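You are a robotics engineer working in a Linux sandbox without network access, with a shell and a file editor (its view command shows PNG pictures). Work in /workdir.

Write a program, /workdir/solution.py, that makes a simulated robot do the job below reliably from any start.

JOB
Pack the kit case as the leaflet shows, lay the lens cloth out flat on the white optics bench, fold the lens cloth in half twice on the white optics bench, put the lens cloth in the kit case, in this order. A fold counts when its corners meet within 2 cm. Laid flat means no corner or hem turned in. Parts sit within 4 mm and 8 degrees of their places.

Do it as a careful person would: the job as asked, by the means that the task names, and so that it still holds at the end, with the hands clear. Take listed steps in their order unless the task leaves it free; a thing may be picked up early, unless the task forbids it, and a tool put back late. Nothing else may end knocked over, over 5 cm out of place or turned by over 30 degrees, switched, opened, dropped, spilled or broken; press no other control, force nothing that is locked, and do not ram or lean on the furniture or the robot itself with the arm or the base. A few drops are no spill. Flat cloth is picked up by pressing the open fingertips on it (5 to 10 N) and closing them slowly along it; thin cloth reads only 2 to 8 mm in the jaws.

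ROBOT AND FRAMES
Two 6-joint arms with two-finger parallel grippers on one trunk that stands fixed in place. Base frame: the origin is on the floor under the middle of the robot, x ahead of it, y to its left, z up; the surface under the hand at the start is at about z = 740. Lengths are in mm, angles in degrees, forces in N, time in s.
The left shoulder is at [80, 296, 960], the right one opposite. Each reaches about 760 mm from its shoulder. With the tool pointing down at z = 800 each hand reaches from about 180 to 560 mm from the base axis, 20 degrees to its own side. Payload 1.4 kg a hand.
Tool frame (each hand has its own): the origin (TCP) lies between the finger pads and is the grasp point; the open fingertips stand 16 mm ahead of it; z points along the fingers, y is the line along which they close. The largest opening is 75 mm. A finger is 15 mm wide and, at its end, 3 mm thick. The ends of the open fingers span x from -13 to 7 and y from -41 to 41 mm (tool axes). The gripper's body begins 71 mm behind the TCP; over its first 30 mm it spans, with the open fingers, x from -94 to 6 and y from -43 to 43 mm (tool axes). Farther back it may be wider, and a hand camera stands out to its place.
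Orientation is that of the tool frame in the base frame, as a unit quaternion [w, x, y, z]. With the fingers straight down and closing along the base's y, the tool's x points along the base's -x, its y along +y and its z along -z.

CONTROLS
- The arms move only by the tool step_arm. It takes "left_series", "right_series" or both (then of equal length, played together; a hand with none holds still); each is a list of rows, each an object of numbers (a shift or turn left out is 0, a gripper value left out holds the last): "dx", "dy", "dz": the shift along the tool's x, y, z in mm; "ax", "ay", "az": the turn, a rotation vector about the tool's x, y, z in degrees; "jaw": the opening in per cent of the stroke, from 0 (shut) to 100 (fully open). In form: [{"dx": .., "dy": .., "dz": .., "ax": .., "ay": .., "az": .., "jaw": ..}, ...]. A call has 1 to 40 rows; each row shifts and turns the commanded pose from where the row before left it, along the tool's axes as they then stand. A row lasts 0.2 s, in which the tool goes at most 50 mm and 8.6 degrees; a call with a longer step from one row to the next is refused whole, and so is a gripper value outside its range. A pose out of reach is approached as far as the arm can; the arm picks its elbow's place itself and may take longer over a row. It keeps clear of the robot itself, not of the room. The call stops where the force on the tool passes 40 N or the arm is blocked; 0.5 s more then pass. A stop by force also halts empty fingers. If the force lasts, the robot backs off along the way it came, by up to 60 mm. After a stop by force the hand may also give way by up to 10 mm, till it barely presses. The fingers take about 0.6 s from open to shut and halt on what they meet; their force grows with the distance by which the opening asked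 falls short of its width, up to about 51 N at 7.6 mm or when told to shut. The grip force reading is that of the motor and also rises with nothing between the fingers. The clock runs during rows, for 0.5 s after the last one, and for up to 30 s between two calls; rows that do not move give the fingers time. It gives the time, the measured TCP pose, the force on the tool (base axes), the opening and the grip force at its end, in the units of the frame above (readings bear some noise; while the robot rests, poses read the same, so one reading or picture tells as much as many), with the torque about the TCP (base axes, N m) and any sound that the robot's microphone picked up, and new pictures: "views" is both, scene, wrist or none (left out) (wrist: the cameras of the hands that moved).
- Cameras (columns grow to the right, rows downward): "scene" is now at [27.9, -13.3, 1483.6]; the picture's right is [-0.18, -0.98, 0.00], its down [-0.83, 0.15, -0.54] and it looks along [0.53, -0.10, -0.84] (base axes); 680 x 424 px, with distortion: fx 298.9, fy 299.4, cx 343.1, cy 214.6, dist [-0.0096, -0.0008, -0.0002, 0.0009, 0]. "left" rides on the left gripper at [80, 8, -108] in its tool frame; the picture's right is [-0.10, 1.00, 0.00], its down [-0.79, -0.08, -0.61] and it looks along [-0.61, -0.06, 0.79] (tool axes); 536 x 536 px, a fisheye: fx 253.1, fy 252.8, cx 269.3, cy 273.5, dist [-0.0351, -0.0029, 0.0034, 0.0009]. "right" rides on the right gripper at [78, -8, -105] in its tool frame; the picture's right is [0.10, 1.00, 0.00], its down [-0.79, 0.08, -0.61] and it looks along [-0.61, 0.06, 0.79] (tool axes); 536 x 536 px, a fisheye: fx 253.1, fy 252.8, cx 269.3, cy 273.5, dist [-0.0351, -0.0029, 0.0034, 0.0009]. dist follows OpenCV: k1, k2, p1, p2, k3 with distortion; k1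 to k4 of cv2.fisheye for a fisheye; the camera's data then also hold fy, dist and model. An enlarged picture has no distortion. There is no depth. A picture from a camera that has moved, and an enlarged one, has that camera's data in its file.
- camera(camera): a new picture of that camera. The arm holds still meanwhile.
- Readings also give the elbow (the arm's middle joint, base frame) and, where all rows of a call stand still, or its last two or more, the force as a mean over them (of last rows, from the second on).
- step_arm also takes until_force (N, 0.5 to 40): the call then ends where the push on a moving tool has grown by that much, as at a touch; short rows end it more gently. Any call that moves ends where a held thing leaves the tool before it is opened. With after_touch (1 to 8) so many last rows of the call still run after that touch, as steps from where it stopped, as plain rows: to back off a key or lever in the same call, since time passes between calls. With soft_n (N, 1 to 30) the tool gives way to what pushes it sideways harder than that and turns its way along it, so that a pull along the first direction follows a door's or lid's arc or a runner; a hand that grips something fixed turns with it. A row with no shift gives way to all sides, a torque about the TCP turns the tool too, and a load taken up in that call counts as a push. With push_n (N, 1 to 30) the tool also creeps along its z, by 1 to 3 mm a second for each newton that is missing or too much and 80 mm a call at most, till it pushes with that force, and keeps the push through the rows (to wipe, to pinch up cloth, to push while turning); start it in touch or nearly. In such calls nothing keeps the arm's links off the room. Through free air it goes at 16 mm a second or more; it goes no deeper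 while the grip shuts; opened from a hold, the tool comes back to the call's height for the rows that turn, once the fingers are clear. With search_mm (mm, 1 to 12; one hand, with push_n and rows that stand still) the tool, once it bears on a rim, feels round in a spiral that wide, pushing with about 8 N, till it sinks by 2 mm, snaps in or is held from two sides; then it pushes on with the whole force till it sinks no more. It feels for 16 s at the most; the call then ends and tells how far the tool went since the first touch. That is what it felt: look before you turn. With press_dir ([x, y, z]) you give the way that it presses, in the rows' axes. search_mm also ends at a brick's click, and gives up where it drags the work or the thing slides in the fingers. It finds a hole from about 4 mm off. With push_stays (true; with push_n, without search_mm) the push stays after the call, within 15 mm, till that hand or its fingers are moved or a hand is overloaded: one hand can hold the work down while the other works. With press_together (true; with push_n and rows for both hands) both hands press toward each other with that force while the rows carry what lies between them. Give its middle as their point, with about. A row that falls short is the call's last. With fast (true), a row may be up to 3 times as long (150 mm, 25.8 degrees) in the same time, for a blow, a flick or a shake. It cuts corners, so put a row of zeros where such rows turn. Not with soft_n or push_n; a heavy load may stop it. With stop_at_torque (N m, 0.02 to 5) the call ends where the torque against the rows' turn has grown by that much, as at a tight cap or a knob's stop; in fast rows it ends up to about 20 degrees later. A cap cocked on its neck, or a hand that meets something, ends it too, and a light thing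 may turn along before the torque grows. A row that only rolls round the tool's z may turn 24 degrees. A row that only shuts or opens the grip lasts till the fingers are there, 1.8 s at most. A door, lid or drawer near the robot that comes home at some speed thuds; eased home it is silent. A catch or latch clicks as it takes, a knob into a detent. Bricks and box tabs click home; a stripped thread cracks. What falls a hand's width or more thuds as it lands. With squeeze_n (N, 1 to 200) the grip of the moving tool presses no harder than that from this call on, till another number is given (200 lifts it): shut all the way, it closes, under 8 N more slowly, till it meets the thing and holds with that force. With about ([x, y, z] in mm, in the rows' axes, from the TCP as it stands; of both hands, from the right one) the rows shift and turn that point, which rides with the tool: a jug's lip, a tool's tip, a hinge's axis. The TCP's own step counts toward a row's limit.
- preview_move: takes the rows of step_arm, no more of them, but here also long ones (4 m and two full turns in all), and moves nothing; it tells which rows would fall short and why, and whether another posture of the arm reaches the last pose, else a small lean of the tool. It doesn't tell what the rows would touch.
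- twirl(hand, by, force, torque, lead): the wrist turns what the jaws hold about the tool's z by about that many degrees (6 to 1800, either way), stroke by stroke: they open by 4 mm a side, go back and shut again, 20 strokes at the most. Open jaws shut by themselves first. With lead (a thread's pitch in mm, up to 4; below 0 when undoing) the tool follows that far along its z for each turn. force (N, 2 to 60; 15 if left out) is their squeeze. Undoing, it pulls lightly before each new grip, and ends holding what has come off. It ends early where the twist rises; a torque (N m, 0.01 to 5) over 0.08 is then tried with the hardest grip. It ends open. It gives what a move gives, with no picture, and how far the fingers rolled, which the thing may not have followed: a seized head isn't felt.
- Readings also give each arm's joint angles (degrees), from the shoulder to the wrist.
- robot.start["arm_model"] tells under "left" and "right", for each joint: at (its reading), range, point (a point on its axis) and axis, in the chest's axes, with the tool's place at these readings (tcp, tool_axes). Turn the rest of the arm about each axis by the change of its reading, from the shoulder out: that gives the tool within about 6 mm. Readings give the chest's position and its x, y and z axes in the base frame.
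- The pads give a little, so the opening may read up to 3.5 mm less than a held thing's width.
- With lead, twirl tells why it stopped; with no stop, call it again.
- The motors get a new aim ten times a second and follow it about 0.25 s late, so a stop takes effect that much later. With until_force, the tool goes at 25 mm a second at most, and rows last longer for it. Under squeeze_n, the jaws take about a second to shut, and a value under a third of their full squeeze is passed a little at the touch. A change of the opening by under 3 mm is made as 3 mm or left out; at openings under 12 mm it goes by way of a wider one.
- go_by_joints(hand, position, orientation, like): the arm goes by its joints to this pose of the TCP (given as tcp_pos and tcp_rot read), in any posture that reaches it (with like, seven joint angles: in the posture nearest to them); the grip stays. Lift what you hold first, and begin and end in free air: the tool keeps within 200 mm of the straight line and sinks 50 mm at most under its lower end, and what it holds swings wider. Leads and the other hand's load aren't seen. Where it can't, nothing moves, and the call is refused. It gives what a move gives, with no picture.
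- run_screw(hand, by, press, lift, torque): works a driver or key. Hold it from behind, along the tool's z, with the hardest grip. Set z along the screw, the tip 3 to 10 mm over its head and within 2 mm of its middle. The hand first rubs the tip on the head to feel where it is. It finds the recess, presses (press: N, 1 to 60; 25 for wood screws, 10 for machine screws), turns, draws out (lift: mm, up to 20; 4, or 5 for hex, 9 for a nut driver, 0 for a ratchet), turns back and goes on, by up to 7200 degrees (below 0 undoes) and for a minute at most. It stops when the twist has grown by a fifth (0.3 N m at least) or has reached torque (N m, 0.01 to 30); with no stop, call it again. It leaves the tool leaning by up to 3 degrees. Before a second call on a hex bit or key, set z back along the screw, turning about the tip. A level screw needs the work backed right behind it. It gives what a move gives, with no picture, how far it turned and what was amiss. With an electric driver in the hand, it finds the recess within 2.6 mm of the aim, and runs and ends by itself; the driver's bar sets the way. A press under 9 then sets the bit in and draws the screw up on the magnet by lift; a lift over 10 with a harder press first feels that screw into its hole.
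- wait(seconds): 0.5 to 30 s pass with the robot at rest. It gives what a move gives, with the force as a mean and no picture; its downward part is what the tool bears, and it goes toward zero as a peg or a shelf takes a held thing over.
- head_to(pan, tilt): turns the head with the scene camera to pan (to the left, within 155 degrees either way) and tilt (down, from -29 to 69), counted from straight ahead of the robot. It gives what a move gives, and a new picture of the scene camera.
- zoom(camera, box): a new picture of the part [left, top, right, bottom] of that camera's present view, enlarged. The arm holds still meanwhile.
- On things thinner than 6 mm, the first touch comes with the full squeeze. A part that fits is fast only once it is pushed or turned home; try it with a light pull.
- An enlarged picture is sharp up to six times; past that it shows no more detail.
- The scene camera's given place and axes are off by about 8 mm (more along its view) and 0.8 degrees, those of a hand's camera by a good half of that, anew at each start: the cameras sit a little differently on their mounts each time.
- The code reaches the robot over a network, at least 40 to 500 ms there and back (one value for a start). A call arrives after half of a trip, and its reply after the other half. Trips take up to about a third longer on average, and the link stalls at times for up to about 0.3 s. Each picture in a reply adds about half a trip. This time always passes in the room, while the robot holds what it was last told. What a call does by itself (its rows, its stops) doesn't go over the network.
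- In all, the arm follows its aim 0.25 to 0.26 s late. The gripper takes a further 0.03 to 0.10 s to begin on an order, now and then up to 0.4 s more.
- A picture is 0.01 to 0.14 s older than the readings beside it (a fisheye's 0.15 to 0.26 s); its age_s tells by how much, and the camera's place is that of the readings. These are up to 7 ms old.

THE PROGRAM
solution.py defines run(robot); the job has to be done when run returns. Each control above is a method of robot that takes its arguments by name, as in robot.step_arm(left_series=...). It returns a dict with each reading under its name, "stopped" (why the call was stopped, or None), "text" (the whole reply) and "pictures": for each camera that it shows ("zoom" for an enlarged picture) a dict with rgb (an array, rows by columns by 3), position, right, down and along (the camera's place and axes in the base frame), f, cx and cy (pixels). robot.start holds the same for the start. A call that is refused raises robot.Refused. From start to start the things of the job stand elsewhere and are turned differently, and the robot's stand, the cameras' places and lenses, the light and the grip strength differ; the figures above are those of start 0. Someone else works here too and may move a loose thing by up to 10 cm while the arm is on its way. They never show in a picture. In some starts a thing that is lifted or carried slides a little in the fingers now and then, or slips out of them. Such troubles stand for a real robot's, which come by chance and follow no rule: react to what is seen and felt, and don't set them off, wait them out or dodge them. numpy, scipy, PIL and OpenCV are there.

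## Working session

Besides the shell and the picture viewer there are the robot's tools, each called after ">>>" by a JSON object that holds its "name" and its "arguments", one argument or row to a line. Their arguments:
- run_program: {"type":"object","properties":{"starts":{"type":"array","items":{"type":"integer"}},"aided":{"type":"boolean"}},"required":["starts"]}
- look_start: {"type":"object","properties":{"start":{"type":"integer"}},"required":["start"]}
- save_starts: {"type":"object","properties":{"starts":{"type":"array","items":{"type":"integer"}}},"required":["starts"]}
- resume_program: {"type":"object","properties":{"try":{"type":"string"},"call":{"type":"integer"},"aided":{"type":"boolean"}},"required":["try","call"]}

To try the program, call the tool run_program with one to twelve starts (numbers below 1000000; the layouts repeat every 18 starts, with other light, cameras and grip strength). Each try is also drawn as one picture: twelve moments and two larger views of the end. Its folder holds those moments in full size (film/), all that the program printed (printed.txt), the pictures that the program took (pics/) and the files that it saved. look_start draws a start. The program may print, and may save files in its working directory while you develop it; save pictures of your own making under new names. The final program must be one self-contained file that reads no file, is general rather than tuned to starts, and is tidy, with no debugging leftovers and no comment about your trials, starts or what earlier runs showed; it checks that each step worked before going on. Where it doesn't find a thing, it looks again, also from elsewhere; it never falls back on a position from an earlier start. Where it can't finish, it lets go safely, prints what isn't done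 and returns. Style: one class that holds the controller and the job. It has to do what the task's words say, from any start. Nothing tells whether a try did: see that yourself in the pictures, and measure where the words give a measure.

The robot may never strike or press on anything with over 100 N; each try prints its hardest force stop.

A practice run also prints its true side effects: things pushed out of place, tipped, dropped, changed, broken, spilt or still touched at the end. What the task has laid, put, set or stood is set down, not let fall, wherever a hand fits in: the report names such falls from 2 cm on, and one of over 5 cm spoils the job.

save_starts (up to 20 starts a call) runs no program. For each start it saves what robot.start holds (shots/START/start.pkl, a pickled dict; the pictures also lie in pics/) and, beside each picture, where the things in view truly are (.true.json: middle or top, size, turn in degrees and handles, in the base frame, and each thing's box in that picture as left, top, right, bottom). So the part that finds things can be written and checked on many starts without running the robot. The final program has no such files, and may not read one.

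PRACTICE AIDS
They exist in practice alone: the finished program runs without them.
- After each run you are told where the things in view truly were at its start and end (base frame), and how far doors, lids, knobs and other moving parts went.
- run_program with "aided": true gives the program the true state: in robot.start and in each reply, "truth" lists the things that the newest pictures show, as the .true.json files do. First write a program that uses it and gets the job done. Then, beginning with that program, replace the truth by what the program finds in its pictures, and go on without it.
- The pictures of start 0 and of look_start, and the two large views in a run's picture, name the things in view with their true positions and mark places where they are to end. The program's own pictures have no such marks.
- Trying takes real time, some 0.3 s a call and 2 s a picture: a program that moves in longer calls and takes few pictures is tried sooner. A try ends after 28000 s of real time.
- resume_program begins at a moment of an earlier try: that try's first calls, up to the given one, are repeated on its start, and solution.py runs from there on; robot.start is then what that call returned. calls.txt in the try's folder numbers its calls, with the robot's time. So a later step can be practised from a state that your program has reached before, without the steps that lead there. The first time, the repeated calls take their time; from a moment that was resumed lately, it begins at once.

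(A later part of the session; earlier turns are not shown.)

```bash
cd /workdir && cat src/00_head.py src/10_core.py src/20_motion.py
```

```text
"""Packs the vision kit, then spreads the lens cloth, folds it twice and stows it in the case.

The arms' readings are off by degrees, so one Kalman filter holds the errors of arms and cameras
together with the poses of all things. It is fed with outlines seen in the pictures.
Lengths are in mm and angles in degrees, joint angles in radians. Poses are 4 x 4 matrices.
"""
import functools
import itertools
from collections import namedtuple

import cv2
import numpy as np
from scipy import ndimage

BENCH = 740.0
SIDE = {"left": 1, "right": -1}
OTHER = {"left": "right", "right": "left"}
UP = np.array([0.0, 0.0, 1.0])


def unit(v):
    v = np.asarray(v, float)
    return v / (np.linalg.norm(v, axis=-1, keepdims=True) + 1e-12)


def length(v):
    return np.linalg.norm(v, axis=-1)


def heading(v):
    return np.degrees(np.arctan2(v[1], v[0]))


def toward(angle):
    return np.array([np.cos(np.radians(angle)), np.sin(np.radians(angle)), 0.0])


def wrap(angle, period=360.0):
    return (angle + period / 2) % period - period / 2


def crossing(a, along_a, b, along_b):
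    """Where two level lines meet."""
    return a + along_a * np.cross(b - a, along_b)[2] / (np.cross(along_a, along_b)[2] + 1e-9)


def line_through(points):
    """A point on, and the direction of, the level line that fits these points best."""
    dx, dy, x, y = cv2.fitLine(points[:, :2].astype(np.float32), cv2.DIST_L1, 0, 0.01, 0.01).ravel()
    return np.array([x, y, points[0, 2]]), np.array([dx, dy, 0.0])


def stretch(loop, first, last):
    """The points of a closed outline from one index on to another."""
    return np.roll(loop, -first, 0)[:max((last - first) % len(loop), 8)]


def at_height(point, z):
    return np.array([point[0], point[1], z], float)


def turn(vector):
    return cv2.Rodrigues(np.radians(np.asarray(vector, float)))[0]


def turn_vector(matrix):
    return np.degrees(cv2.Rodrigues(np.ascontiguousarray(matrix))[0].ravel())


def frame(position=(0, 0, 0), axes=None):
    pose = np.eye(4)
    pose[:3, 3] = position
    if axes is not None:
        pose[:3, :3] = axes
    return pose


def nudge(six):
    return frame(six[:3], turn(six[3:]))


def inverse(pose):
    return frame(-pose[:3, 3] @ pose[:3, :3], pose[:3, :3].T)


def apply(pose, points):
    return np.asarray(points, float) @ pose[:3, :3].T + pose[:3, 3]


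def shifted(pose, shift):
    return frame(pose[:3, 3] + shift, pose[:3, :3])


def gap(start, end):
    """The shift and the turn, in base axes, that lead from one pose to another."""
    return end[:3, 3] - start[:3, 3], turn_vector(end[:3, :3] @ start[:3, :3].T)


def blend(start, end, share):
    shift, twist = gap(start, end)
    return frame(start[:3, 3] + share * shift, turn(share * twist) @ start[:3, :3])


def tool_axes(yaw, tilt=0.0, roll=0.0):
    """Fingers down; tilt swings their tips toward the heading yaw, roll to the left of it."""
    return turn(UP * yaw) @ turn([roll, 0, 0]) @ turn([0, 180 - tilt, 0])


def lying(pose):
    return pose[2, 2] < 0.7


def ring(radius, z):
    angles = np.linspace(0, 2 * np.pi, 32, endpoint=False)
    return np.c_[radius * np.cos(angles), radius * np.sin(angles), np.full(32, z)]


def box(xs, ys, zs):
    return np.array(list(itertools.product(xs, ys, zs)), float)


def filled(piece):
    """Points all over a convex piece."""
    pairs = np.array(list(itertools.combinations(piece, 2)))
    return np.concatenate([piece] + [share * pairs[:, 0] + (1 - share) * pairs[:, 1] for share in (0.25, 0.5, 0.75)])


def outside_box(points, low, high):
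    """How far points lie outside of a box; below 0 they are inside."""
    beyond = np.maximum(np.asarray(low) - points, points - np.asarray(high))
    return length(beyond.clip(0)) + beyond.max(-1).clip(max=0)


# Things are unions of convex pieces. Their origin is the middle of the underside.
SHAPES = {
    "case": [box((-148, 148), (-110, 110), (0, 34))],
    "camera": [box((-14.4, 14.4), (-14.4, 14.4), (0, 37.9)), np.r_[ring(13.7, 38), ring(13.7, 50)]],
    "lens": [np.r_[ring(16.6, 0), ring(17.05, 30), ring(17.05, 44), ring(14.2, 50)]],
    "dust cap": [np.r_[ring(17.1, 0), ring(17.1, 15), ring(16.1, 16)]],
    "lens cap": [np.r_[ring(18, 0), ring(18, 15), ring(17, 16)]],
}
# The straight stretches of the case's rim: middle of the outer edge, heading outward, half length.
CASE_RIM = [((148, 0), 0, 106), ((110, 110), 90, 34), ((110, -110), -90, 34), ((-38, 109.7), 90, 98),
            ((-38, -109.7), -90, 98), ((-147.7, 0), 180, 98), ((71.7, 0), 0, 98)]
PARTS = ("camera", "lens", "dust cap", "lens cap")
CAPS = {"dust cap": "camera", "lens cap": "lens"}
HEIGHT = {name: max(piece[:, 2].max() for piece in pieces) for name, pieces in SHAPES.items()}
# Where each part belongs: on which thing, and where in that thing's frame.
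SEATS = {"camera": ("case", (108, 53.5, 4)), "lens": ("case", (108, -53.5, 4)),
         "dust cap": ("camera", (0, 0, 46)), "lens cap": ("lens", (0, 0, 44))}
DEPTH = {"camera": 24, "lens": 24, "dust cap": 4, "lens cap": 6}
TRAY = (-38, 0, 4)
FOAM = 28.0
CLOTH = 290.0
SPAN = (46, 46)
XE, PHI, ROLL, MORE = 165, -10, 3, 0
BIAS = {"left": (0, 0), "right": (0, 0)}
END = (185, 14)
FORCE, SLIDE = 7.5, 0.4
WIDTH = {"camera": 29, "lens": 34, "dust cap": 34, "lens cap": 36}
HUES = {"lens cap": (0, 11), "cloth": (21, 9), "dust cap": (46, 12), "camera": (220, 18)}

# Coarse brightness patterns in cells of 30 mm: the leaflet's print and the case amid the bench.
LEAFLET_PRINT = ("88888888888889 89869968977985 97799999999988 84477585489678 75686556567557 "
                 "78768778777668 88878435883369 86786443884469 64674447884468 65578768875578")
CASE_PRINT = "999999999 " + "911111119 " * 3 + "933333339 " * 7 + "777777777 999999999"
LEAFLET_SLOPE = np.array([0.454, 0, 0.891])

# The gripper in its tool frame; a finger's y counts from its pad outward.
FINGER_END = np.r_[box((-5.5, 5.5), (0.2, 2), (16,)), box((-8, 7), (0.2, 2.5), (14,)),
                   box((-31,), (1.1, 6.9), (-9,)), box((7,), (0.2, 6.9), (-9,))]
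FINGER_ROOT = np.r_[box((-33, 8), (-1, 8), (-8,)), box((-94, 8), (-1, 35), (-70,))]
GRIPPER = [box((-96, 10), (-50, 50), (-105, -68)), box((-80, -10), (-34, 34), (-200, -100))]
TIP = np.array([0.0, 0.0, 16.0])
SHOULDER = np.array([60.0, 300.0, 960.0])
LINKS = (264.0, 252.3, 74.0)
WRIST_TO_TCP = np.array([44.5, 0.0, 166.2])
STIFFNESS = np.array([80e3, 80e3, 80e3, 10e3, 10e3, 10e3])  # N mm per radian
MID_POSTURE = np.array([0.0, 0.5, 1.2, 0.9, 0.0, 0.0])


def joints(hand, pose):
    """Joint angles for a tool pose: yaw, three pitches, wrist swing and roll."""
    x, z = pose[:3, 0], pose[:3, 2]
    wrist = apply(pose, -WRIST_TO_TCP) - SHOULDER * [1, SIDE[hand], 1]
    yaw = np.arctan2(wrist[1], wrist[0])
    out = np.array([np.cos(yaw), np.sin(yaw), 0])
    across = np.array([-out[1], out[0], 0])
    last = np.arctan2(z @ out, z[2]) % (2 * np.pi)
    reach, rise = wrist @ out - 20 - LINKS[2] * np.sin(last), wrist[2] - LINKS[2] * np.cos(last)
    upper, fore = LINKS[:2]
    elbow = np.arccos(np.clip((reach ** 2 + rise ** 2 - upper ** 2 - fore ** 2) / (2 * upper * fore), -1, 1))
    lift = np.arctan2(reach, rise) - np.arctan2(fore * np.sin(elbow), upper + fore * np.cos(elbow))
    unrolled = np.cos(last) * out - np.sin(last) * UP
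    roll = np.arctan2(-unrolled @ pose[:3, 1], unrolled @ x)
    return np.array([yaw, lift, elbow, last - lift - elbow, np.arcsin(np.clip(z @ across, -1, 1)), roll])


def chain(hand, q):
    """The tool pose for these joint angles, and a point and the axis of each joint."""
    out = np.array([np.cos(q[0]), np.sin(q[0]), 0])
    across = np.array([-out[1], out[0], 0])
    points = [SHOULDER * [1, SIDE[hand], 1]]
    points.append(points[0] + 20 * out)
    for pitch, link in zip(np.cumsum(q[1:4]), LINKS):
        along = np.sin(pitch) * out + np.cos(pitch) * UP
        points.append(points[-1] + link * along)
    x = np.cos(pitch) * out - np.sin(pitch) * UP
    y, z = np.cos(q[4]) * across - np.sin(q[4]) * along, np.cos(q[4]) * along + np.sin(q[4]) * across
    axes = np.array([np.cos(q[5]) * x + np.sin(q[5]) * y, np.cos(q[5]) * y - np.sin(q[5]) * x, z]).T
    pose = frame(points[-1] + axes @ WRIST_TO_TCP, axes)
    return pose, np.array(points + points[-1:]), np.array([UP, across, across, across, -x, z])


def slack(hand, pose):
    """How many degrees the tightest joint is from its limit in this pose, or the wrist from the trunk."""
    q = np.degrees(joints(hand, pose))
    off_trunk = (apply(pose, -WRIST_TO_TCP)[0] - 238) / 2 + max(pose[2, 3] - 940, 0)
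    return min(q[2] - 18, 152 - q[2], q[1] + 60, 86 - abs(q[3]), 80 - abs(q[4]), 115 - abs(q[5]), off_trunk)


def to_pixels(view, points):
    """Projects points that are given in the camera's own frame."""
    x, y, z = np.moveaxis(points, -1, 0)
    k = view.get("dist", (0, 0, 0, 0))
    radius = np.hypot(x, y) + 1e-9
    if view.get("model") == "fisheye":
        t = np.minimum(np.arctan2(radius, z), 1.6)
        scale = t * (1 + k[0] * t ** 2 + k[1] * t ** 4 + k[2] * t ** 6 + k[3] * t ** 8) / radius
    else:
        t = np.minimum(radius / np.maximum(z, 1e-3), 2.0)
        scale = t * (1 + k[0] * t ** 2 + k[1] * t ** 4) / radius
    return np.stack([view["cx"] - 0.5 + view["f"] * x * scale,
                     view["cy"] - 0.5 + view.get("fy", view["f"]) * y * scale], -1)


def to_rays(view, pixels):
    """Unit rays through pixels, in the camera's own frame."""
    pixels = np.asarray(pixels, float)
    x = (pixels[..., 0] + 0.5 - view["cx"]) / view["f"]
    y = (pixels[..., 1] + 0.5 - view["cy"]) / view.get("fy", view["f"])
    fisheye = view.get("model") == "fisheye"
    k = view.get("dist", (0, 0, 0, 0))
    t = radius = np.hypot(x, y) + 1e-9
    for _ in range(6):
        t = radius / (1 + k[0] * t ** 2 + k[1] * t ** 4 + fisheye * (k[2] * t ** 6 + k[3] * t ** 8))
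    angle = t if fisheye else np.arctan(t)
    return np.stack([x / radius * np.sin(angle), y / radius * np.sin(angle), np.cos(angle)], -1)


def in_picture(view, pixels, margin=4):
    size = np.array(view["rgb"].shape[1::-1])
    inside = ((pixels > margin) & (pixels < size - 1 - margin)).all(-1)
    if view.get("model") == "fisheye":
        inside &= length(pixels - [view["cx"], view["cy"]]) < size[0] / 2 - 6 - margin
    return inside


def sample(image, pixels, order=1):
    return ndimage.map_coordinates(image, [pixels[..., 1], pixels[..., 0]], order=order, mode="nearest")


def blur(image, sigma):
    return cv2.GaussianBlur(np.asarray(image, np.float32), (0, 0), sigma)


def disc(radius):
    return cv2.getStructuringElement(cv2.MORPH_ELLIPSE, (2 * int(radius) + 1,) * 2)


def coloured(view, name):
    """Which pixels have the colour of this thing."""
    if "hsv" not in view:
        view["hsv"] = cv2.split(cv2.cvtColor(blur(view["rgb"] / 255.0, 0.6), cv2.COLOR_RGB2HSV))
    hue, saturation, value = view["hsv"]
    if name in HUES:
        return (np.abs(wrap(hue - HUES[name][0])) < HUES[name][1]) & (saturation > 0.42) & (value > 0.1)
    white = np.percentile(value[::4, ::4], 85)
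    return value < 0.36 * white if name == "lens" else (value > 0.6 * white) & (saturation < 0.27)


def grid(xs, ys, z=BENCH):
    return np.stack(np.meshgrid(xs, ys, [z], indexing="ij"), -1)[:, :, 0].astype(float)


def silhouette(corners):
    """The corners of a convex piece that lie on its outline as seen from the origin, in order."""
    axis = unit(unit(corners).mean(0))
    right = unit(np.cross([0.01, 1, 0.02], axis))
    flat = np.c_[corners @ right, corners @ np.cross(axis, right)] / np.maximum(corners @ axis, 1)[:, None]
    return cv2.convexHull((1000 * flat).astype(np.float32), returnPoints=False)[:, 0]


def beyond_outline(rim, rays):
    """The angle (radians) by which rays pass outside of an outline; below 0 they hit the piece."""
    return -(rays @ unit(np.cross(rim, np.roll(rim, -1, 0))).T).min(-1)


Corner = namedtuple("Corner", "tip out flaw")
Sheet = namedtuple("Sheet", "far_left near_left near_right far_right")
# The inner finger comes down on the cloth at the spot, the outer one a span from it toward the heading out.
Pinch = namedtuple("Pinch", "spot out yaw span least_tilt roll")


class Setback(Exception):
    """A step did not work out and has to be begun again."""


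class KitPacker:
    def __init__(self, robot):
        self.robot = robot
        self.reply = robot.start
        self.random = np.random.default_rng(0)
        self.mean, self.cov, self.slots = np.zeros(0), np.zeros((0, 0)), {}
        self.things, self.handled, self.clicked = {}, set(), set()
        self.leaflet = self.front_edge = self.at_work = None
        self.lays, self.hems, self.spine, self.loose = 0, [], None, True
        self.aim = {hand: self.read_pose(hand) for hand in SIDE}
        self.traces = {}
        self.posture = {hand: joints(hand, self.aim[hand]) for hand in SIDE}
        self.scene = self.view(robot.start, "scene")
        self.reset("scene mount", [6, 6, 10, 0.6, 0.6, 0.6])
        for hand in SIDE:
            self.reset(hand + " mount", [3, 3, 5, 0.4, 0.4, 0.4])
            self.reset(hand + " zero", [1.5, 1.5, 2.5, 2.5, 2.5, 1.5])
            self.reset(hand + " gain", [0.6, 1, 1, 1, 0.6, 0.3])
            self.reset(hand + " base", [10, 6, 5, 0.4, 0.8, 0.2])
            self.reset(hand + " play", self.PLAY)

    # ------------------------------------------------------------------ calls and pictures

    def call(self, control, **arguments):
        reply = getattr(self.robot, control)(**arguments)
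        if self.at_work in CAPS and any(sound in str(reply.get("heard")) for sound in ("snap", "click")):
            self.clicked.add(self.at_work)
        if "left_tcp_pos" in reply:
            self.reply = reply
            for hand in SIDE:
                posture = joints(hand, self.read_pose(hand))
                self.forget_play(hand, length(posture - self.posture[hand]))
                self.posture[hand] = posture
        return reply

    def read_pose(self, hand):
        w, *xyz = self.reply[hand + "_tcp_rot"]
        angle = 2 * np.degrees(np.arctan2(length(xyz), w))
        return frame(self.reply[hand + "_tcp_pos"], turn(unit(xyz) * angle))

    def opening(self, hand):
        return self.reply[hand + "_opening"]

    @staticmethod
    def view(reply, camera, key=None):
        return dict(reply["pictures"][key or camera], camera=camera)

    def picture(self, camera):
        return self.view(self.call("camera", camera=camera), camera)

    def face(self, point):
        way = np.asarray(point) - [0, 0, self.scene["position"][2]]
        tilt = np.clip(np.degrees(np.arctan2(-way[2], length(way[:2]) - 30)), 0, 66)
        self.scene = self.view(self.call("head_to", pan=float(heading(way)), tilt=float(tilt)), "scene")

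    def close_up(self, points):
        """An enlarged picture of the scene camera that just holds these points."""
        if not in_picture(self.scene, self.project(self.scene, points), 12).all():
            self.face(np.mean(points, 0))
< truncated lines 368-568 >
...     """For each kind of edge an image that rises outward across it, or peaks on it if it is a ridge."""
        if "shades" not in view:
            light = blur((view["rgb"] / 255.0) ** 2.2, 0.7)
            light /= np.percentile(light[::4, ::4], 90, axis=(0, 1)).astype(np.float32) + 1e-3
            red, _, blue = cv2.split(light)
            view["shades"] = {"dark": light.min(2), "ridge": np.sqrt(light.min(2) + 0.01), "warm": blue - red,
                              "blue": 2 * blur(np.sqrt(red + 0.05) - np.sqrt(blue + 0.05), 0.7)}
        return view["shades"]

    def find_edges(self, view, pixels, normals, kind, reach):
        """How far along each normal the nearest strong edge of its kind lies, and whether there is one."""
        steps = np.arange(-reach.max() - 4, reach.max() + 4.1, 0.5)
        track = pixels[:, None] + normals[:, None] * steps[:, None]
        profile = np.zeros(track.shape[:2])
        for key, image in self.shades(view).items():
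            profile[kind == key] = sample(image, track[kind == key])
        inner, middle, outer = profile[:, :-12], profile[:, 6:-6], profile[:, 12:]
        strength = profile[:, 8:-4] - profile[:, 4:-8]
        strength = np.where(kind[:, None] == "ridge", 1.5 * (middle - np.maximum(inner, outer)), strength)
        steps = steps[6:-6]
        near = np.exp(-0.5 * (steps / (1.3 * reach[:, None])) ** 2) * (np.abs(steps) <= reach[:, None])
        best, rows = np.clip(np.argmax(strength * near, 1), 1, len(steps) - 2), np.arange(len(pixels))
        before, peak, after = (strength[rows, best + i] for i in (-1, 0, 1))
        fraction = np.clip(0.25 * (before - after) / np.minimum(before - 2 * peak + after, -1e-6), -0.5, 0.5)
        clear = (kind != "dark") | (outer[rows, best] > 1.5 * inner[rows, best])
        return steps[best] + fraction, clear & (peak > 0.04)

    def match(self, view, names, terms, start, reaches):
        """Pulls the outlines onto the picture's edges, searching less widely each round."""
        def relatives(mean):
            from_base = inverse(self.eye(view, mean))
            return np.array([(from_base @ self.pose(name, mean))[:3] for name in names])

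        def moved(step):
            mean = self.mean.copy()
            mean[terms] += step
            return mean

        prior = self.cov[np.ix_(terms, terms)]
        stiffness = np.linalg.inv(prior + 1e-9 * np.eye(len(terms)))
        step = start
        slopes = np.array([relatives(moved(step + 0.01 * e)) for e in np.eye(len(terms))])
        slopes = (slopes - relatives(moved(step))) / 0.01
        for number, widest in enumerate(reaches):
            if number % 2 == 0:
                owner, places, tangents, kind = self.outline(view, names, moved(step))
                if len(owner) < 6:
                    return None
                places = np.c_[places, np.ones(len(owner))]
                shifts = np.einsum("tnij,nj->nit", slopes[:, owner], places)
            relative = relatives(moved(step))[owner]
            seen = np.einsum("nij,nj->ni", relative, places)
            pixels = to_pixels(view, seen)
            lens = np.stack([to_pixels(view, seen + 0.01 * e) - pixels for e in np.eye(3)], -1) / 0.01
            normals = unit(np.einsum("nij,njk,nk->ni", lens, relative[:, :, :3], tangents))[:, ::-1] * [1, -1]
            flow = lens @ shifts
            jacobian = np.einsum("ni,nit->nt", normals, flow)
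            noise = np.hypot(0.5, 0.45 * view["f"] / length(seen))
            spread = np.sqrt(((jacobian @ prior) * jacobian).sum(1))
            reach = np.minimum(3 * spread, widest) + 2.5 * noise
            offset, found = self.find_edges(view, pixels, normals, kind, reach)
            for _ in range(4):
                weight = found / (1 + (offset / (0.4 * reach)) ** 2) ** 2 / (0.7 * reach) ** 2
                information = jacobian.T @ (jacobian * weight[:, None])
                change = np.linalg.solve(information + stiffness, jacobian.T @ (weight * offset) - stiffness @ step)
                step, offset = step + change, offset - jacobian @ change
        hit = found & (np.abs(offset) < 1.3 * noise)
        counts = {name: (int(hit[owner == i].sum()), int((owner == i).sum())) for i, name in enumerate(names)}
        return dict(step=step, information=information, counts=counts, pixels=pixels, normals=normals, flow=flow,
                    kind=kind, score=hit.sum() - 0.3 * (~hit).sum() - 0.3 * step @ stiffness @ step)

    def likely_starts(self, view, terms, fit, count):
        """Draws from the filter's doubt the steps that lay the outlines best on the blurred picture."""
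        values, vectors = np.linalg.eigh(self.cov[np.ix_(terms, terms)])
        steps = 1.2 * (self.random.normal(size=(3000, len(terms))) * np.sqrt(np.maximum(values, 0))) @ vectors.T
        pixels = fit["pixels"][::2] + np.einsum("nit,st->sni", fit["flow"][::2], steps)
        across = 5 * fit["normals"][::2]
        image = blur(self.shades(view)["dark"], 4)
        score = np.clip(sample(image, pixels + across, 0) - sample(image, pixels - across, 0), -0.1, 0.3).sum(1)
        return steps[np.argsort(-score)[:count]]

    def observe(self, view, names=None, starts=0):
        """Fits the outlines of things to a picture and updates the filter.

        Returns for each thing in view the share of its outline that was found. Things that do not
        fit are left out of the update. With starts, that many other first guesses are tried too.
        """
        own = [view["camera"]] if view["camera"] in SIDE else []
        names = list(self.things if names is None else names)
        names += [hand for hand in own if self.reply[hand + "_grip_force"] < 5]
        shares = {}
        while names:
            terms = set(self.slots[view["camera"] + " mount"])
            terms = sorted(terms.union(*(self.terms(name) for name in names + own)))
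            guesses = [np.zeros(len(terms))]
            if starts:
                first = self.match(view, names, terms, guesses[0], (0,))
                guesses += list(self.likely_starts(view, terms, first, starts)) if first else []
            fits = [self.match(view, names, terms, guess, (14, 10, 6, 3, 1, 0, 0)) for guess in guesses]
            fit = max(filter(None, fits), key=lambda f: f["score"], default=None)
            if fit is None:
                break
            shares.update({name: hits / count for name, (hits, count) in fit["counts"].items() if count >= 8})
            wrong = [name for name in names if shares.get(name, 1) < 0.45]
            if not wrong:
                self.absorb(terms, fit["step"], fit["information"])
                break
            names = [name for name in names if name not in wrong]
        return shares


    # ------------------------------------------------------------------ motion

    def command_for(self, hand, target):
        """The pose to ask of an arm so that its tool truly gets to the target."""
        pose = target
        for _ in range(4):
            posture = joints(hand, pose)
            pose = chain(hand, posture)[0] @ inverse(self.true_pose(hand, posture, self.mean)) @ target
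        return pose

    def leeway(self, hand, target):
        return slack(hand, self.command_for(hand, target))

    def first_in_reach(self, hand, poses, margin):
        return next((pose for pose in poses if slack(hand, pose) > -19 and self.leeway(hand, pose) > margin), None)

    def leaning(self, hand, pose, margin=0):
        """The pose, leant about the fingertips as far as the reach or the trunk makes needful."""
        tip = apply(pose, TIP)
        hinges = toward(heading(tip - SHOULDER * [1, SIDE[hand], 1]) - 90), toward(90)
        leant = (frame(tip, turn(lean * hinge) @ pose[:3, :3]) @ frame(-TIP) for lean in range(0, 91, 3) for hinge in hinges)
        reached = self.first_in_reach(hand, leant, margin)
        return pose if reached is None else reached

    def clearance(self, points, ignore=()):
        """The least distance from these points to the leaflet and to the things on the bench."""
        sheet = self.leaflet @ frame(axes=turn([0, np.degrees(np.arcsin(LEAFLET_SLOPE[0])), 0]))
        gaps = [outside_box(apply(inverse(sheet), points), (-4, -216, -100), (200, 216, 304))]
        for name in set(self.things) - set(ignore):
            local = apply(inverse(self.pose(name)), points)
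            if name == "case":
                hollow = outside_box(local - TRAY, (-103, -103, -200), (103, 103, 900))
                gaps.append(np.maximum(outside_box(local, *SHAPES[name][0][[0, -1]]), -hollow))
            else:
                gaps.append(outside_box(np.c_[length(local[:, :2]), local[:, 2]], (-19, -9), (19, HEIGHT[name])))
        return np.min(gaps)

    def over_tray(self, points, margin=0):
        return np.abs(apply(inverse(self.pose("case")), points) - TRAY)[..., :2].max() < 107 + margin

    def ground(self, points):
        """The places under these points: on the bench, on the tray's floor or on the foam."""
        local = apply(inverse(self.pose("case")), points)[..., :2]
        in_case = outside_box(local, *SHAPES["case"][0][[0, -1], :2]) < 0
        return points * [1, 1, 0] + (BENCH + in_case * np.where(local[..., 0] > 72, FOAM, TRAY[2]))[..., None] * UP

    def hand_points(self, hand, opening):
        """Points all over a hand, in its tool frame."""
        fingers = [(FINGER_END + [0, opening / 2, 0]) * [1, side, 1] for side in (1, -1)]
        return np.concatenate([filled(piece) for piece in fingers + self.hand_bulk(hand, opening)])

    def move(self, paths, pace=40, relative=False, **options):
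        """Leads hands through lists of true poses.

        With relative, each arm keeps its present lag behind its command, so that small steps come true.
        """
        ways = {}
        for hand, path in paths.items():
            lag, twist = gap(self.read_pose(hand), self.aim[hand]) if relative else np.zeros((2, 3))
            commands = [self.command_for(hand, self.leaning(hand, pose)) for pose in path]
            ways[hand] = [frame(c[:3, 3] + lag, turn(twist) @ c[:3, :3]) for c in commands]
        return self.follow(ways, pace, **options)

    def follow(self, commands, pace, jaw=None, rest=0, **options):
        """Goes through lists of commanded poses; pace is the longest row, jaw the opening in mm."""
        ways = {hand: [self.aim[hand], *way] for hand, way in commands.items()}
        legs = np.array([[length(np.array(gap(a, b))) for a, b in zip(way, way[1:])] for way in ways.values()])
        counts = np.ceil((legs / [pace, 8]).max((0, 2)) + 1e-6).astype(int)
        steps = {hand: [blend(a, b, (i + 1) / n) for a, b, n in zip(way, way[1:], counts) for i in range(n)]
                 + way[-1:] * rest for hand, way in ways.items()}
        for first in range(0, counts.sum() + rest, 40):
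            batch = {hand: poses[first:first + 40] for hand, poses in steps.items()}
            reply = self.play(batch, [] if jaw is None else [jaw], **options)
            if reply["stopped"]:
                break
        return reply

    def play(self, steps, openings, **options):
        """Sends one call's rows and keeps track of the commanded poses."""
        series = {}
        for hand, poses in steps.items():
            poses.insert(0, self.aim[hand])
            changes = [inverse(a) @ b for a, b in zip(poses, poses[1:])]
            rows = [np.r_[change[:3, 3], turn_vector(change[:3, :3])].round(4).tolist() for change in changes]
            series[hand + "_series"] = [dict(zip(("dx", "dy", "dz", "ax", "ay", "az"), row)) for row in rows]
            for row, opening in zip(series[hand + "_series"], openings):
                row["jaw"] = float(opening / 0.75)
        reply = self.call("step_arm", **series, **options)
        if any("out of reach" in key for key in reply):
            reply["stopped"] = reply["stopped"] or "out of reach"
        for hand, poses in steps.items():
            self.aim[hand] = poses[-1]
            if reply["stopped"]:
                self.aim[hand], self.traces[hand] = self.read_pose(hand), np.zeros((2, 0, 3))
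        return reply

    def realign(self, hand):
        """After a stop the commanded pose is not known well; it is fitted to the poses read in free air since."""
        marks = 50 * np.r_[np.eye(3), -np.eye(3)]
        aimed, read = (np.r_[earlier[-90:], apply(pose, marks)]
                       for earlier, pose in zip(self.traces[hand], (self.aim[hand], self.read_pose(hand))))
        left, _, right = np.linalg.svd((read - read.mean(0)).T @ (aimed - aimed.mean(0)))
        fix = frame(read.mean(0), left @ right) @ frame(-aimed.mean(0))
        self.aim[hand], self.traces[hand] = fix @ self.aim[hand], (apply(fix, aimed), read)

    def go(self, hand, *poses, **options):
        return self.move({hand: poses}, **options)

    def travel(self, paths, **options):
        """A move that ends in free air, where the readings tell what the arms have been commanded."""
        reply = self.move(paths, **options)
        if reply["stopped"]:
            raise Setback("the move was stopped: " + reply["stopped"])
        for hand in set(paths) & set(self.traces):
            self.realign(hand)
        return reply

    def loaded(self, hand, command, point, force):
        """The command under which the soft arm stays in a pose while it exerts a force at a point of its tool."""
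        posture = joints(hand, command)
        _, pivots, axes = chain(hand, posture)
        return chain(hand, posture + np.cross(axes, apply(command, point) - pivots) @ force / STIFFNESS)[0]

    def press(self, poses, point, forces, **options):
        """Hands press straight down with one force after the other; point is where, in the tool frame."""
        steps = {hand: [self.loaded(hand, self.command_for(hand, pose), point, -force * UP) for force in forces]
                 for hand, pose in poses.items()}
        return self.follow(steps, 10, **options)

    def grip(self, hands, *openings, **options):
        rows = [{"jaw": opening / 0.75} for opening in openings]
        return self.call("step_arm", **{hand + "_series": rows for hand in hands}, **options)

    def rise(self, hands, height, **options):
        """Lifts hands straight up, to this height of the TCP at the least."""
        return self.travel({hand: [shifted(self.pose(hand), UP * max(0, height - self.place(hand)[2]))]
                            for hand in hands}, **options)

    def park(self, hands, **options):
        """Takes hands out of the scene camera's sight."""
        spots = {hand: frame([250, 520 * SIDE[hand], 980], tool_axes(30 * SIDE[hand])) for hand in hands}
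        paths = {hand: [shifted(self.pose(hand), UP * max(0, 870 - self.place(hand)[2])), spot]
                 for hand, spot in spots.items() if length(spot[:3, 3] - self.place(hand)) > 50}
        if paths:
            self.travel(paths, pace=48, **options)
```

```bash
cd /workdir && sed -n 68,272p src/10_core.py
```

```text
        if not in_picture(self.scene, self.project(self.scene, points), 12).all():
            self.face(np.mean(points, 0))
        pixels = self.project(self.scene, points)
        size = np.array(self.scene["rgb"].shape[1::-1])
        half = size / 2 * np.clip((np.ptp(pixels, axis=0) / size).max(), 1 / 7, 1)
        middle = np.clip((pixels.min(0) + pixels.max(0)) / 2, half, size - half)
        edges = [int(round(v)) for v in np.r_[middle - half, middle + half]]
        return self.view(self.call("zoom", camera="scene", box=edges), "scene", "zoom")

    # ------------------------------------------------------------------ the filter

    PLAY = np.array([1.0, 1.0, 1.0, 0.25, 0.25, 0.25])

    def reset(self, name, spread):
        """Starts the six error terms of this name anew."""
        if name not in self.slots:
            self.slots[name] = np.arange(6) + len(self.mean)
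            self.mean, self.cov = np.pad(self.mean, (0, 6)), np.pad(self.cov, (0, 6))
        slot = self.slots[name]
        self.mean[slot] = self.cov[slot] = self.cov[:, slot] = 0
        self.doubt(name, spread)

    def doubt(self, name, spread):
        slot = self.slots[name]
        self.cov[slot, slot] += np.square(spread)

    def belief(self):
        return self.mean.copy(), self.cov.copy(), dict(self.things), dict(self.slots)

    def restore(self, belief):
        self.mean, self.cov, self.things, self.slots = (item.copy() for item in belief)

    def forget_play(self, hand, travel):
        """What the arm's model leaves unexplained holds only near the posture where it was seen."""
        slot, kept = self.slots[hand + " play"], np.exp(-travel / 0.7)
        self.mean[slot] *= kept
        self.cov[slot] *= kept
        self.cov[:, slot] *= kept
        self.doubt(hand + " play", self.PLAY * np.sqrt(1 - kept ** 2))

    def put(self, name, pose, spread, parent=None):
        """Notes that a thing is about at this pose, and rides with a hand or another thing if given."""
        self.things[name] = (parent, inverse(self.pose(parent)) @ pose)
        self.reset(name, spread)

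    def true_pose(self, hand, posture, mean):
        zero, gain, base, play = (mean[self.slots[hand + term]] for term in (" zero", " gain", " base", " play"))
        pose = chain(hand, posture + np.radians(zero + gain * (posture - MID_POSTURE)))[0]
        foot = SHOULDER * [1, SIDE[hand], 1]
        return shifted(nudge(base) @ shifted(pose, -foot), foot) @ nudge(play)

    def pose(self, name, mean=None):
        """The true pose of a hand or a thing."""
        mean = self.mean if mean is None else mean
        if name is None:
            return np.eye(4)
        if name in SIDE:
            return self.true_pose(name, self.posture[name], mean)
        parent, pose = self.things[name]
        return self.pose(parent, mean) @ pose @ nudge(mean[self.slots[name]])

    def place(self, name):
        return self.pose(name)[:3, 3]

    def terms(self, name):
        """The filter's entries on which the pose of a hand or a thing depends."""
        if name in SIDE:
            return [i for term in (" zero", " gain", " base", " play") for i in self.slots[name + term]]
        return list(self.slots[name]) + self.terms(self.things[name][0]) if name in self.things else []

    def eye(self, view, mean=None):
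        """The true pose of the camera that took a picture; a hand must not have moved since."""
        mean = self.mean if mean is None else mean
        camera = view["camera"]
        if "mount" not in view:
            axes = turn(turn_vector(np.array([view["right"], view["down"], view["along"]], float).T))
            view["mount"] = frame(view["position"], axes)
            if camera in SIDE:
                view["mount"] = inverse(self.read_pose(camera)) @ view["mount"]
        carrier = self.pose(camera if camera in SIDE else None, mean)
        return carrier @ view["mount"] @ nudge(mean[self.slots[camera + " mount"]])

    def project(self, view, points):
        return to_pixels(view, apply(inverse(self.eye(view)), points))

    def on_level(self, view, pixels, z=BENCH):
        """Where the rays through these pixels meet a level plane."""
        eye = self.eye(view)
        rays = to_rays(view, pixels) @ eye[:3, :3].T
        return eye[:3, 3] + rays * ((z - eye[2, 3]) / np.minimum(rays[..., 2:], -1e-3))

    def absorb(self, terms, step, information):
        """Takes over a fit that moved these terms by step and gained this information on them."""
        prior = self.cov[np.ix_(terms, terms)]
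        link = self.cov[:, terms]
        self.mean = self.mean + link @ np.linalg.solve(prior + 1e-9 * np.eye(len(terms)), step)
        self.cov = self.cov - link @ np.linalg.solve(np.eye(len(terms)) + information @ prior, information) @ link.T
        self.cov = (self.cov + self.cov.T) / 2

    # ------------------------------------------------------------------ outlines

    def pieces(self, name):
        """The convex pieces of a thing or of a hand's finger ends, in its own frame."""
        if name in SIDE:
            return [(FINGER_END + [0, self.opening(name) / 2, 0]) * [1, side, 1] for side in (1, -1)]
        return SHAPES[name]

    def hand_bulk(self, hand, opening):
        """Generous convex pieces round a gripper and, last, its camera, in the tool frame."""
        roots = [(FINGER_ROOT + [0, opening / 2, 0]) * [1, side, 1] for side in (1, -1)]
        return roots + GRIPPER + [box((-10, 108), 8 * SIDE[hand] + np.array([-15, 15]), (-140, -98))]

    def robot_bulk(self, camera):
        """Convex pieces of the robot that may hide things from a camera, in the base frame."""
        bulk = []
        for hand in SIDE:
            pieces = self.hand_bulk(hand, self.opening(hand))
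            bulk += [apply(self.pose(hand), piece) for piece in (pieces[:-1] if hand == camera else pieces)]
            if hand != camera:
                points, cube = chain(hand, self.posture[hand])[1], box(*[(-48, 48)] * 3)
                bulk += [np.r_[cube + a, cube + b, cube + a + 50 * UP] for a, b in zip(points[1:4], points[2:5])]
        return bulk

    def hidden(self, view, points):
        """Which points the robot or the leaflet hides in a picture."""
        from_base = inverse(self.eye(view))
        rays = unit(apply(from_base, points))
        sheet = apply(self.leaflet, [up * LEAFLET_SLOPE + [0, y, 0] for up in (30, 300) for y in (-210, 210)])
        rims = [apply(from_base, piece) for piece in self.robot_bulk(view["camera"]) + [sheet]]
        return np.any([beyond_outline(rim[silhouette(rim)], rays) < 0 for rim in rims], 0)

    @staticmethod
    def case_marks(eye, focal):
        """Edges on the case's rim; the foot of the case is lost in its shadow."""
        marks = []
        for middle, angle, half in CASE_RIM:
            along, by_foam = toward(angle - 90), middle == CASE_RIM[-1][0]
            for point in at_height(middle, 34) + np.arange(-half, half, 6.0)[:, None] * along:
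                wall = focal * 34 * (eye - point) @ toward(angle) / length(eye - point) ** 2
                if wall < 0:
                    marks.append((point, -along if by_foam else along, "dark"))
                elif wall > 5:
                    marks.append((point - 1.4 * toward(angle), along, "ridge"))
        return marks

    @staticmethod
    def lens_marks(eye, shaded):
        """The edge of the lens's glass and its bright ring, which also show against the dark case."""
        marks = []
        for angle in range(0, 360, 10):
            out, along = toward(angle), toward(angle - 90)
            if unit(eye - 50 * UP)[2] > 0.65 and not shaded:
                marks.append((11.7 * out + 50 * UP, along, "blue"))
            if unit(eye - 17 * out - 30 * UP) @ out > 0.2:
                marks.append((17 * out + 29.5 * UP, along, "ridge"))
        return marks

    @staticmethod
    def outline_marks(rim):
        sides = np.roll(rim, -1, 0) - rim
        run = np.r_[0, np.cumsum(length(sides))]
        marks = np.arange(0.5, run[-1], 2.5)
        return [(rim[i] + unit(sides[i]) * (mark - run[i]), unit(sides[i]), "dark")
                for mark, i in zip(marks, np.searchsorted(run, marks) - 1)]

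    def outline(self, view, names, mean):
        """Points on the free edges of these things: owner, place and tangent in its frame, kind of edge."""
        from_base = inverse(self.eye(view, mean))
        rims = []
        for name in list(self.things) + list(SIDE):
            relative = from_base @ self.pose(name, mean)
            for number, piece in enumerate(self.pieces(name)):
                rims.append((name, number, relative, piece[silhouette(apply(relative, piece))]))
        bulk = [apply(inverse(self.eye(view)), piece) for piece in self.robot_bulk(view["camera"])]
        screens = [(name, apply(relative, rim)) for name, _, relative, rim in rims]
        screens += [(None, piece[silhouette(piece)]) for piece in bulk]
        columns = []
        for index, (name, number, relative, rim) in enumerate(rims):
            if name not in names:
                continue
            eye = inverse(relative)[:3, 3]
            marks = self.case_marks(eye, view["f"]) if name == "case" else self.outline_marks(rim)
            if name == "lens":
                marks += self.lens_marks(eye, self.things[name][0] in SIDE)
            points, along, kind = map(np.array, zip(*marks))
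            seen, kind = apply(relative, points), kind.astype("U5")
            free = in_picture(view, to_pixels(view, seen))
            for other, (screen_name, screen) in enumerate(screens):
                apart = beyond_outline(screen, unit(seen)) > 3 / view["f"]
                if name in CAPS and screen_name in ("case", CAPS[name]):
                    kind[~apart] = "warm"
                elif name in PARTS and screen_name == "case":
                    apart |= self.things[name][0] is None and self.over_tray(self.place(name))
                    kind[~apart & ((name, number) == ("camera", 0))] = "blue"
                    free &= apart | (kind != "dark") & (apply(self.pose(name, mean), points)[:, 2] > BENCH + FOAM)
                elif other != index:
                    free &= apart
            columns.append((np.full(free.sum(), names.index(name)), points[free], along[free], kind[free]))
        return [np.concatenate(column) for column in zip(*columns)]

    @staticmethod
    def shades(view):
        """For each kind of edge an image that rises outward across it, or peaks on it if it is a ridge."""
        if "shades" not in view:
            light = blur((view["rgb"] / 255.0) ** 2.2, 0.7)
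```

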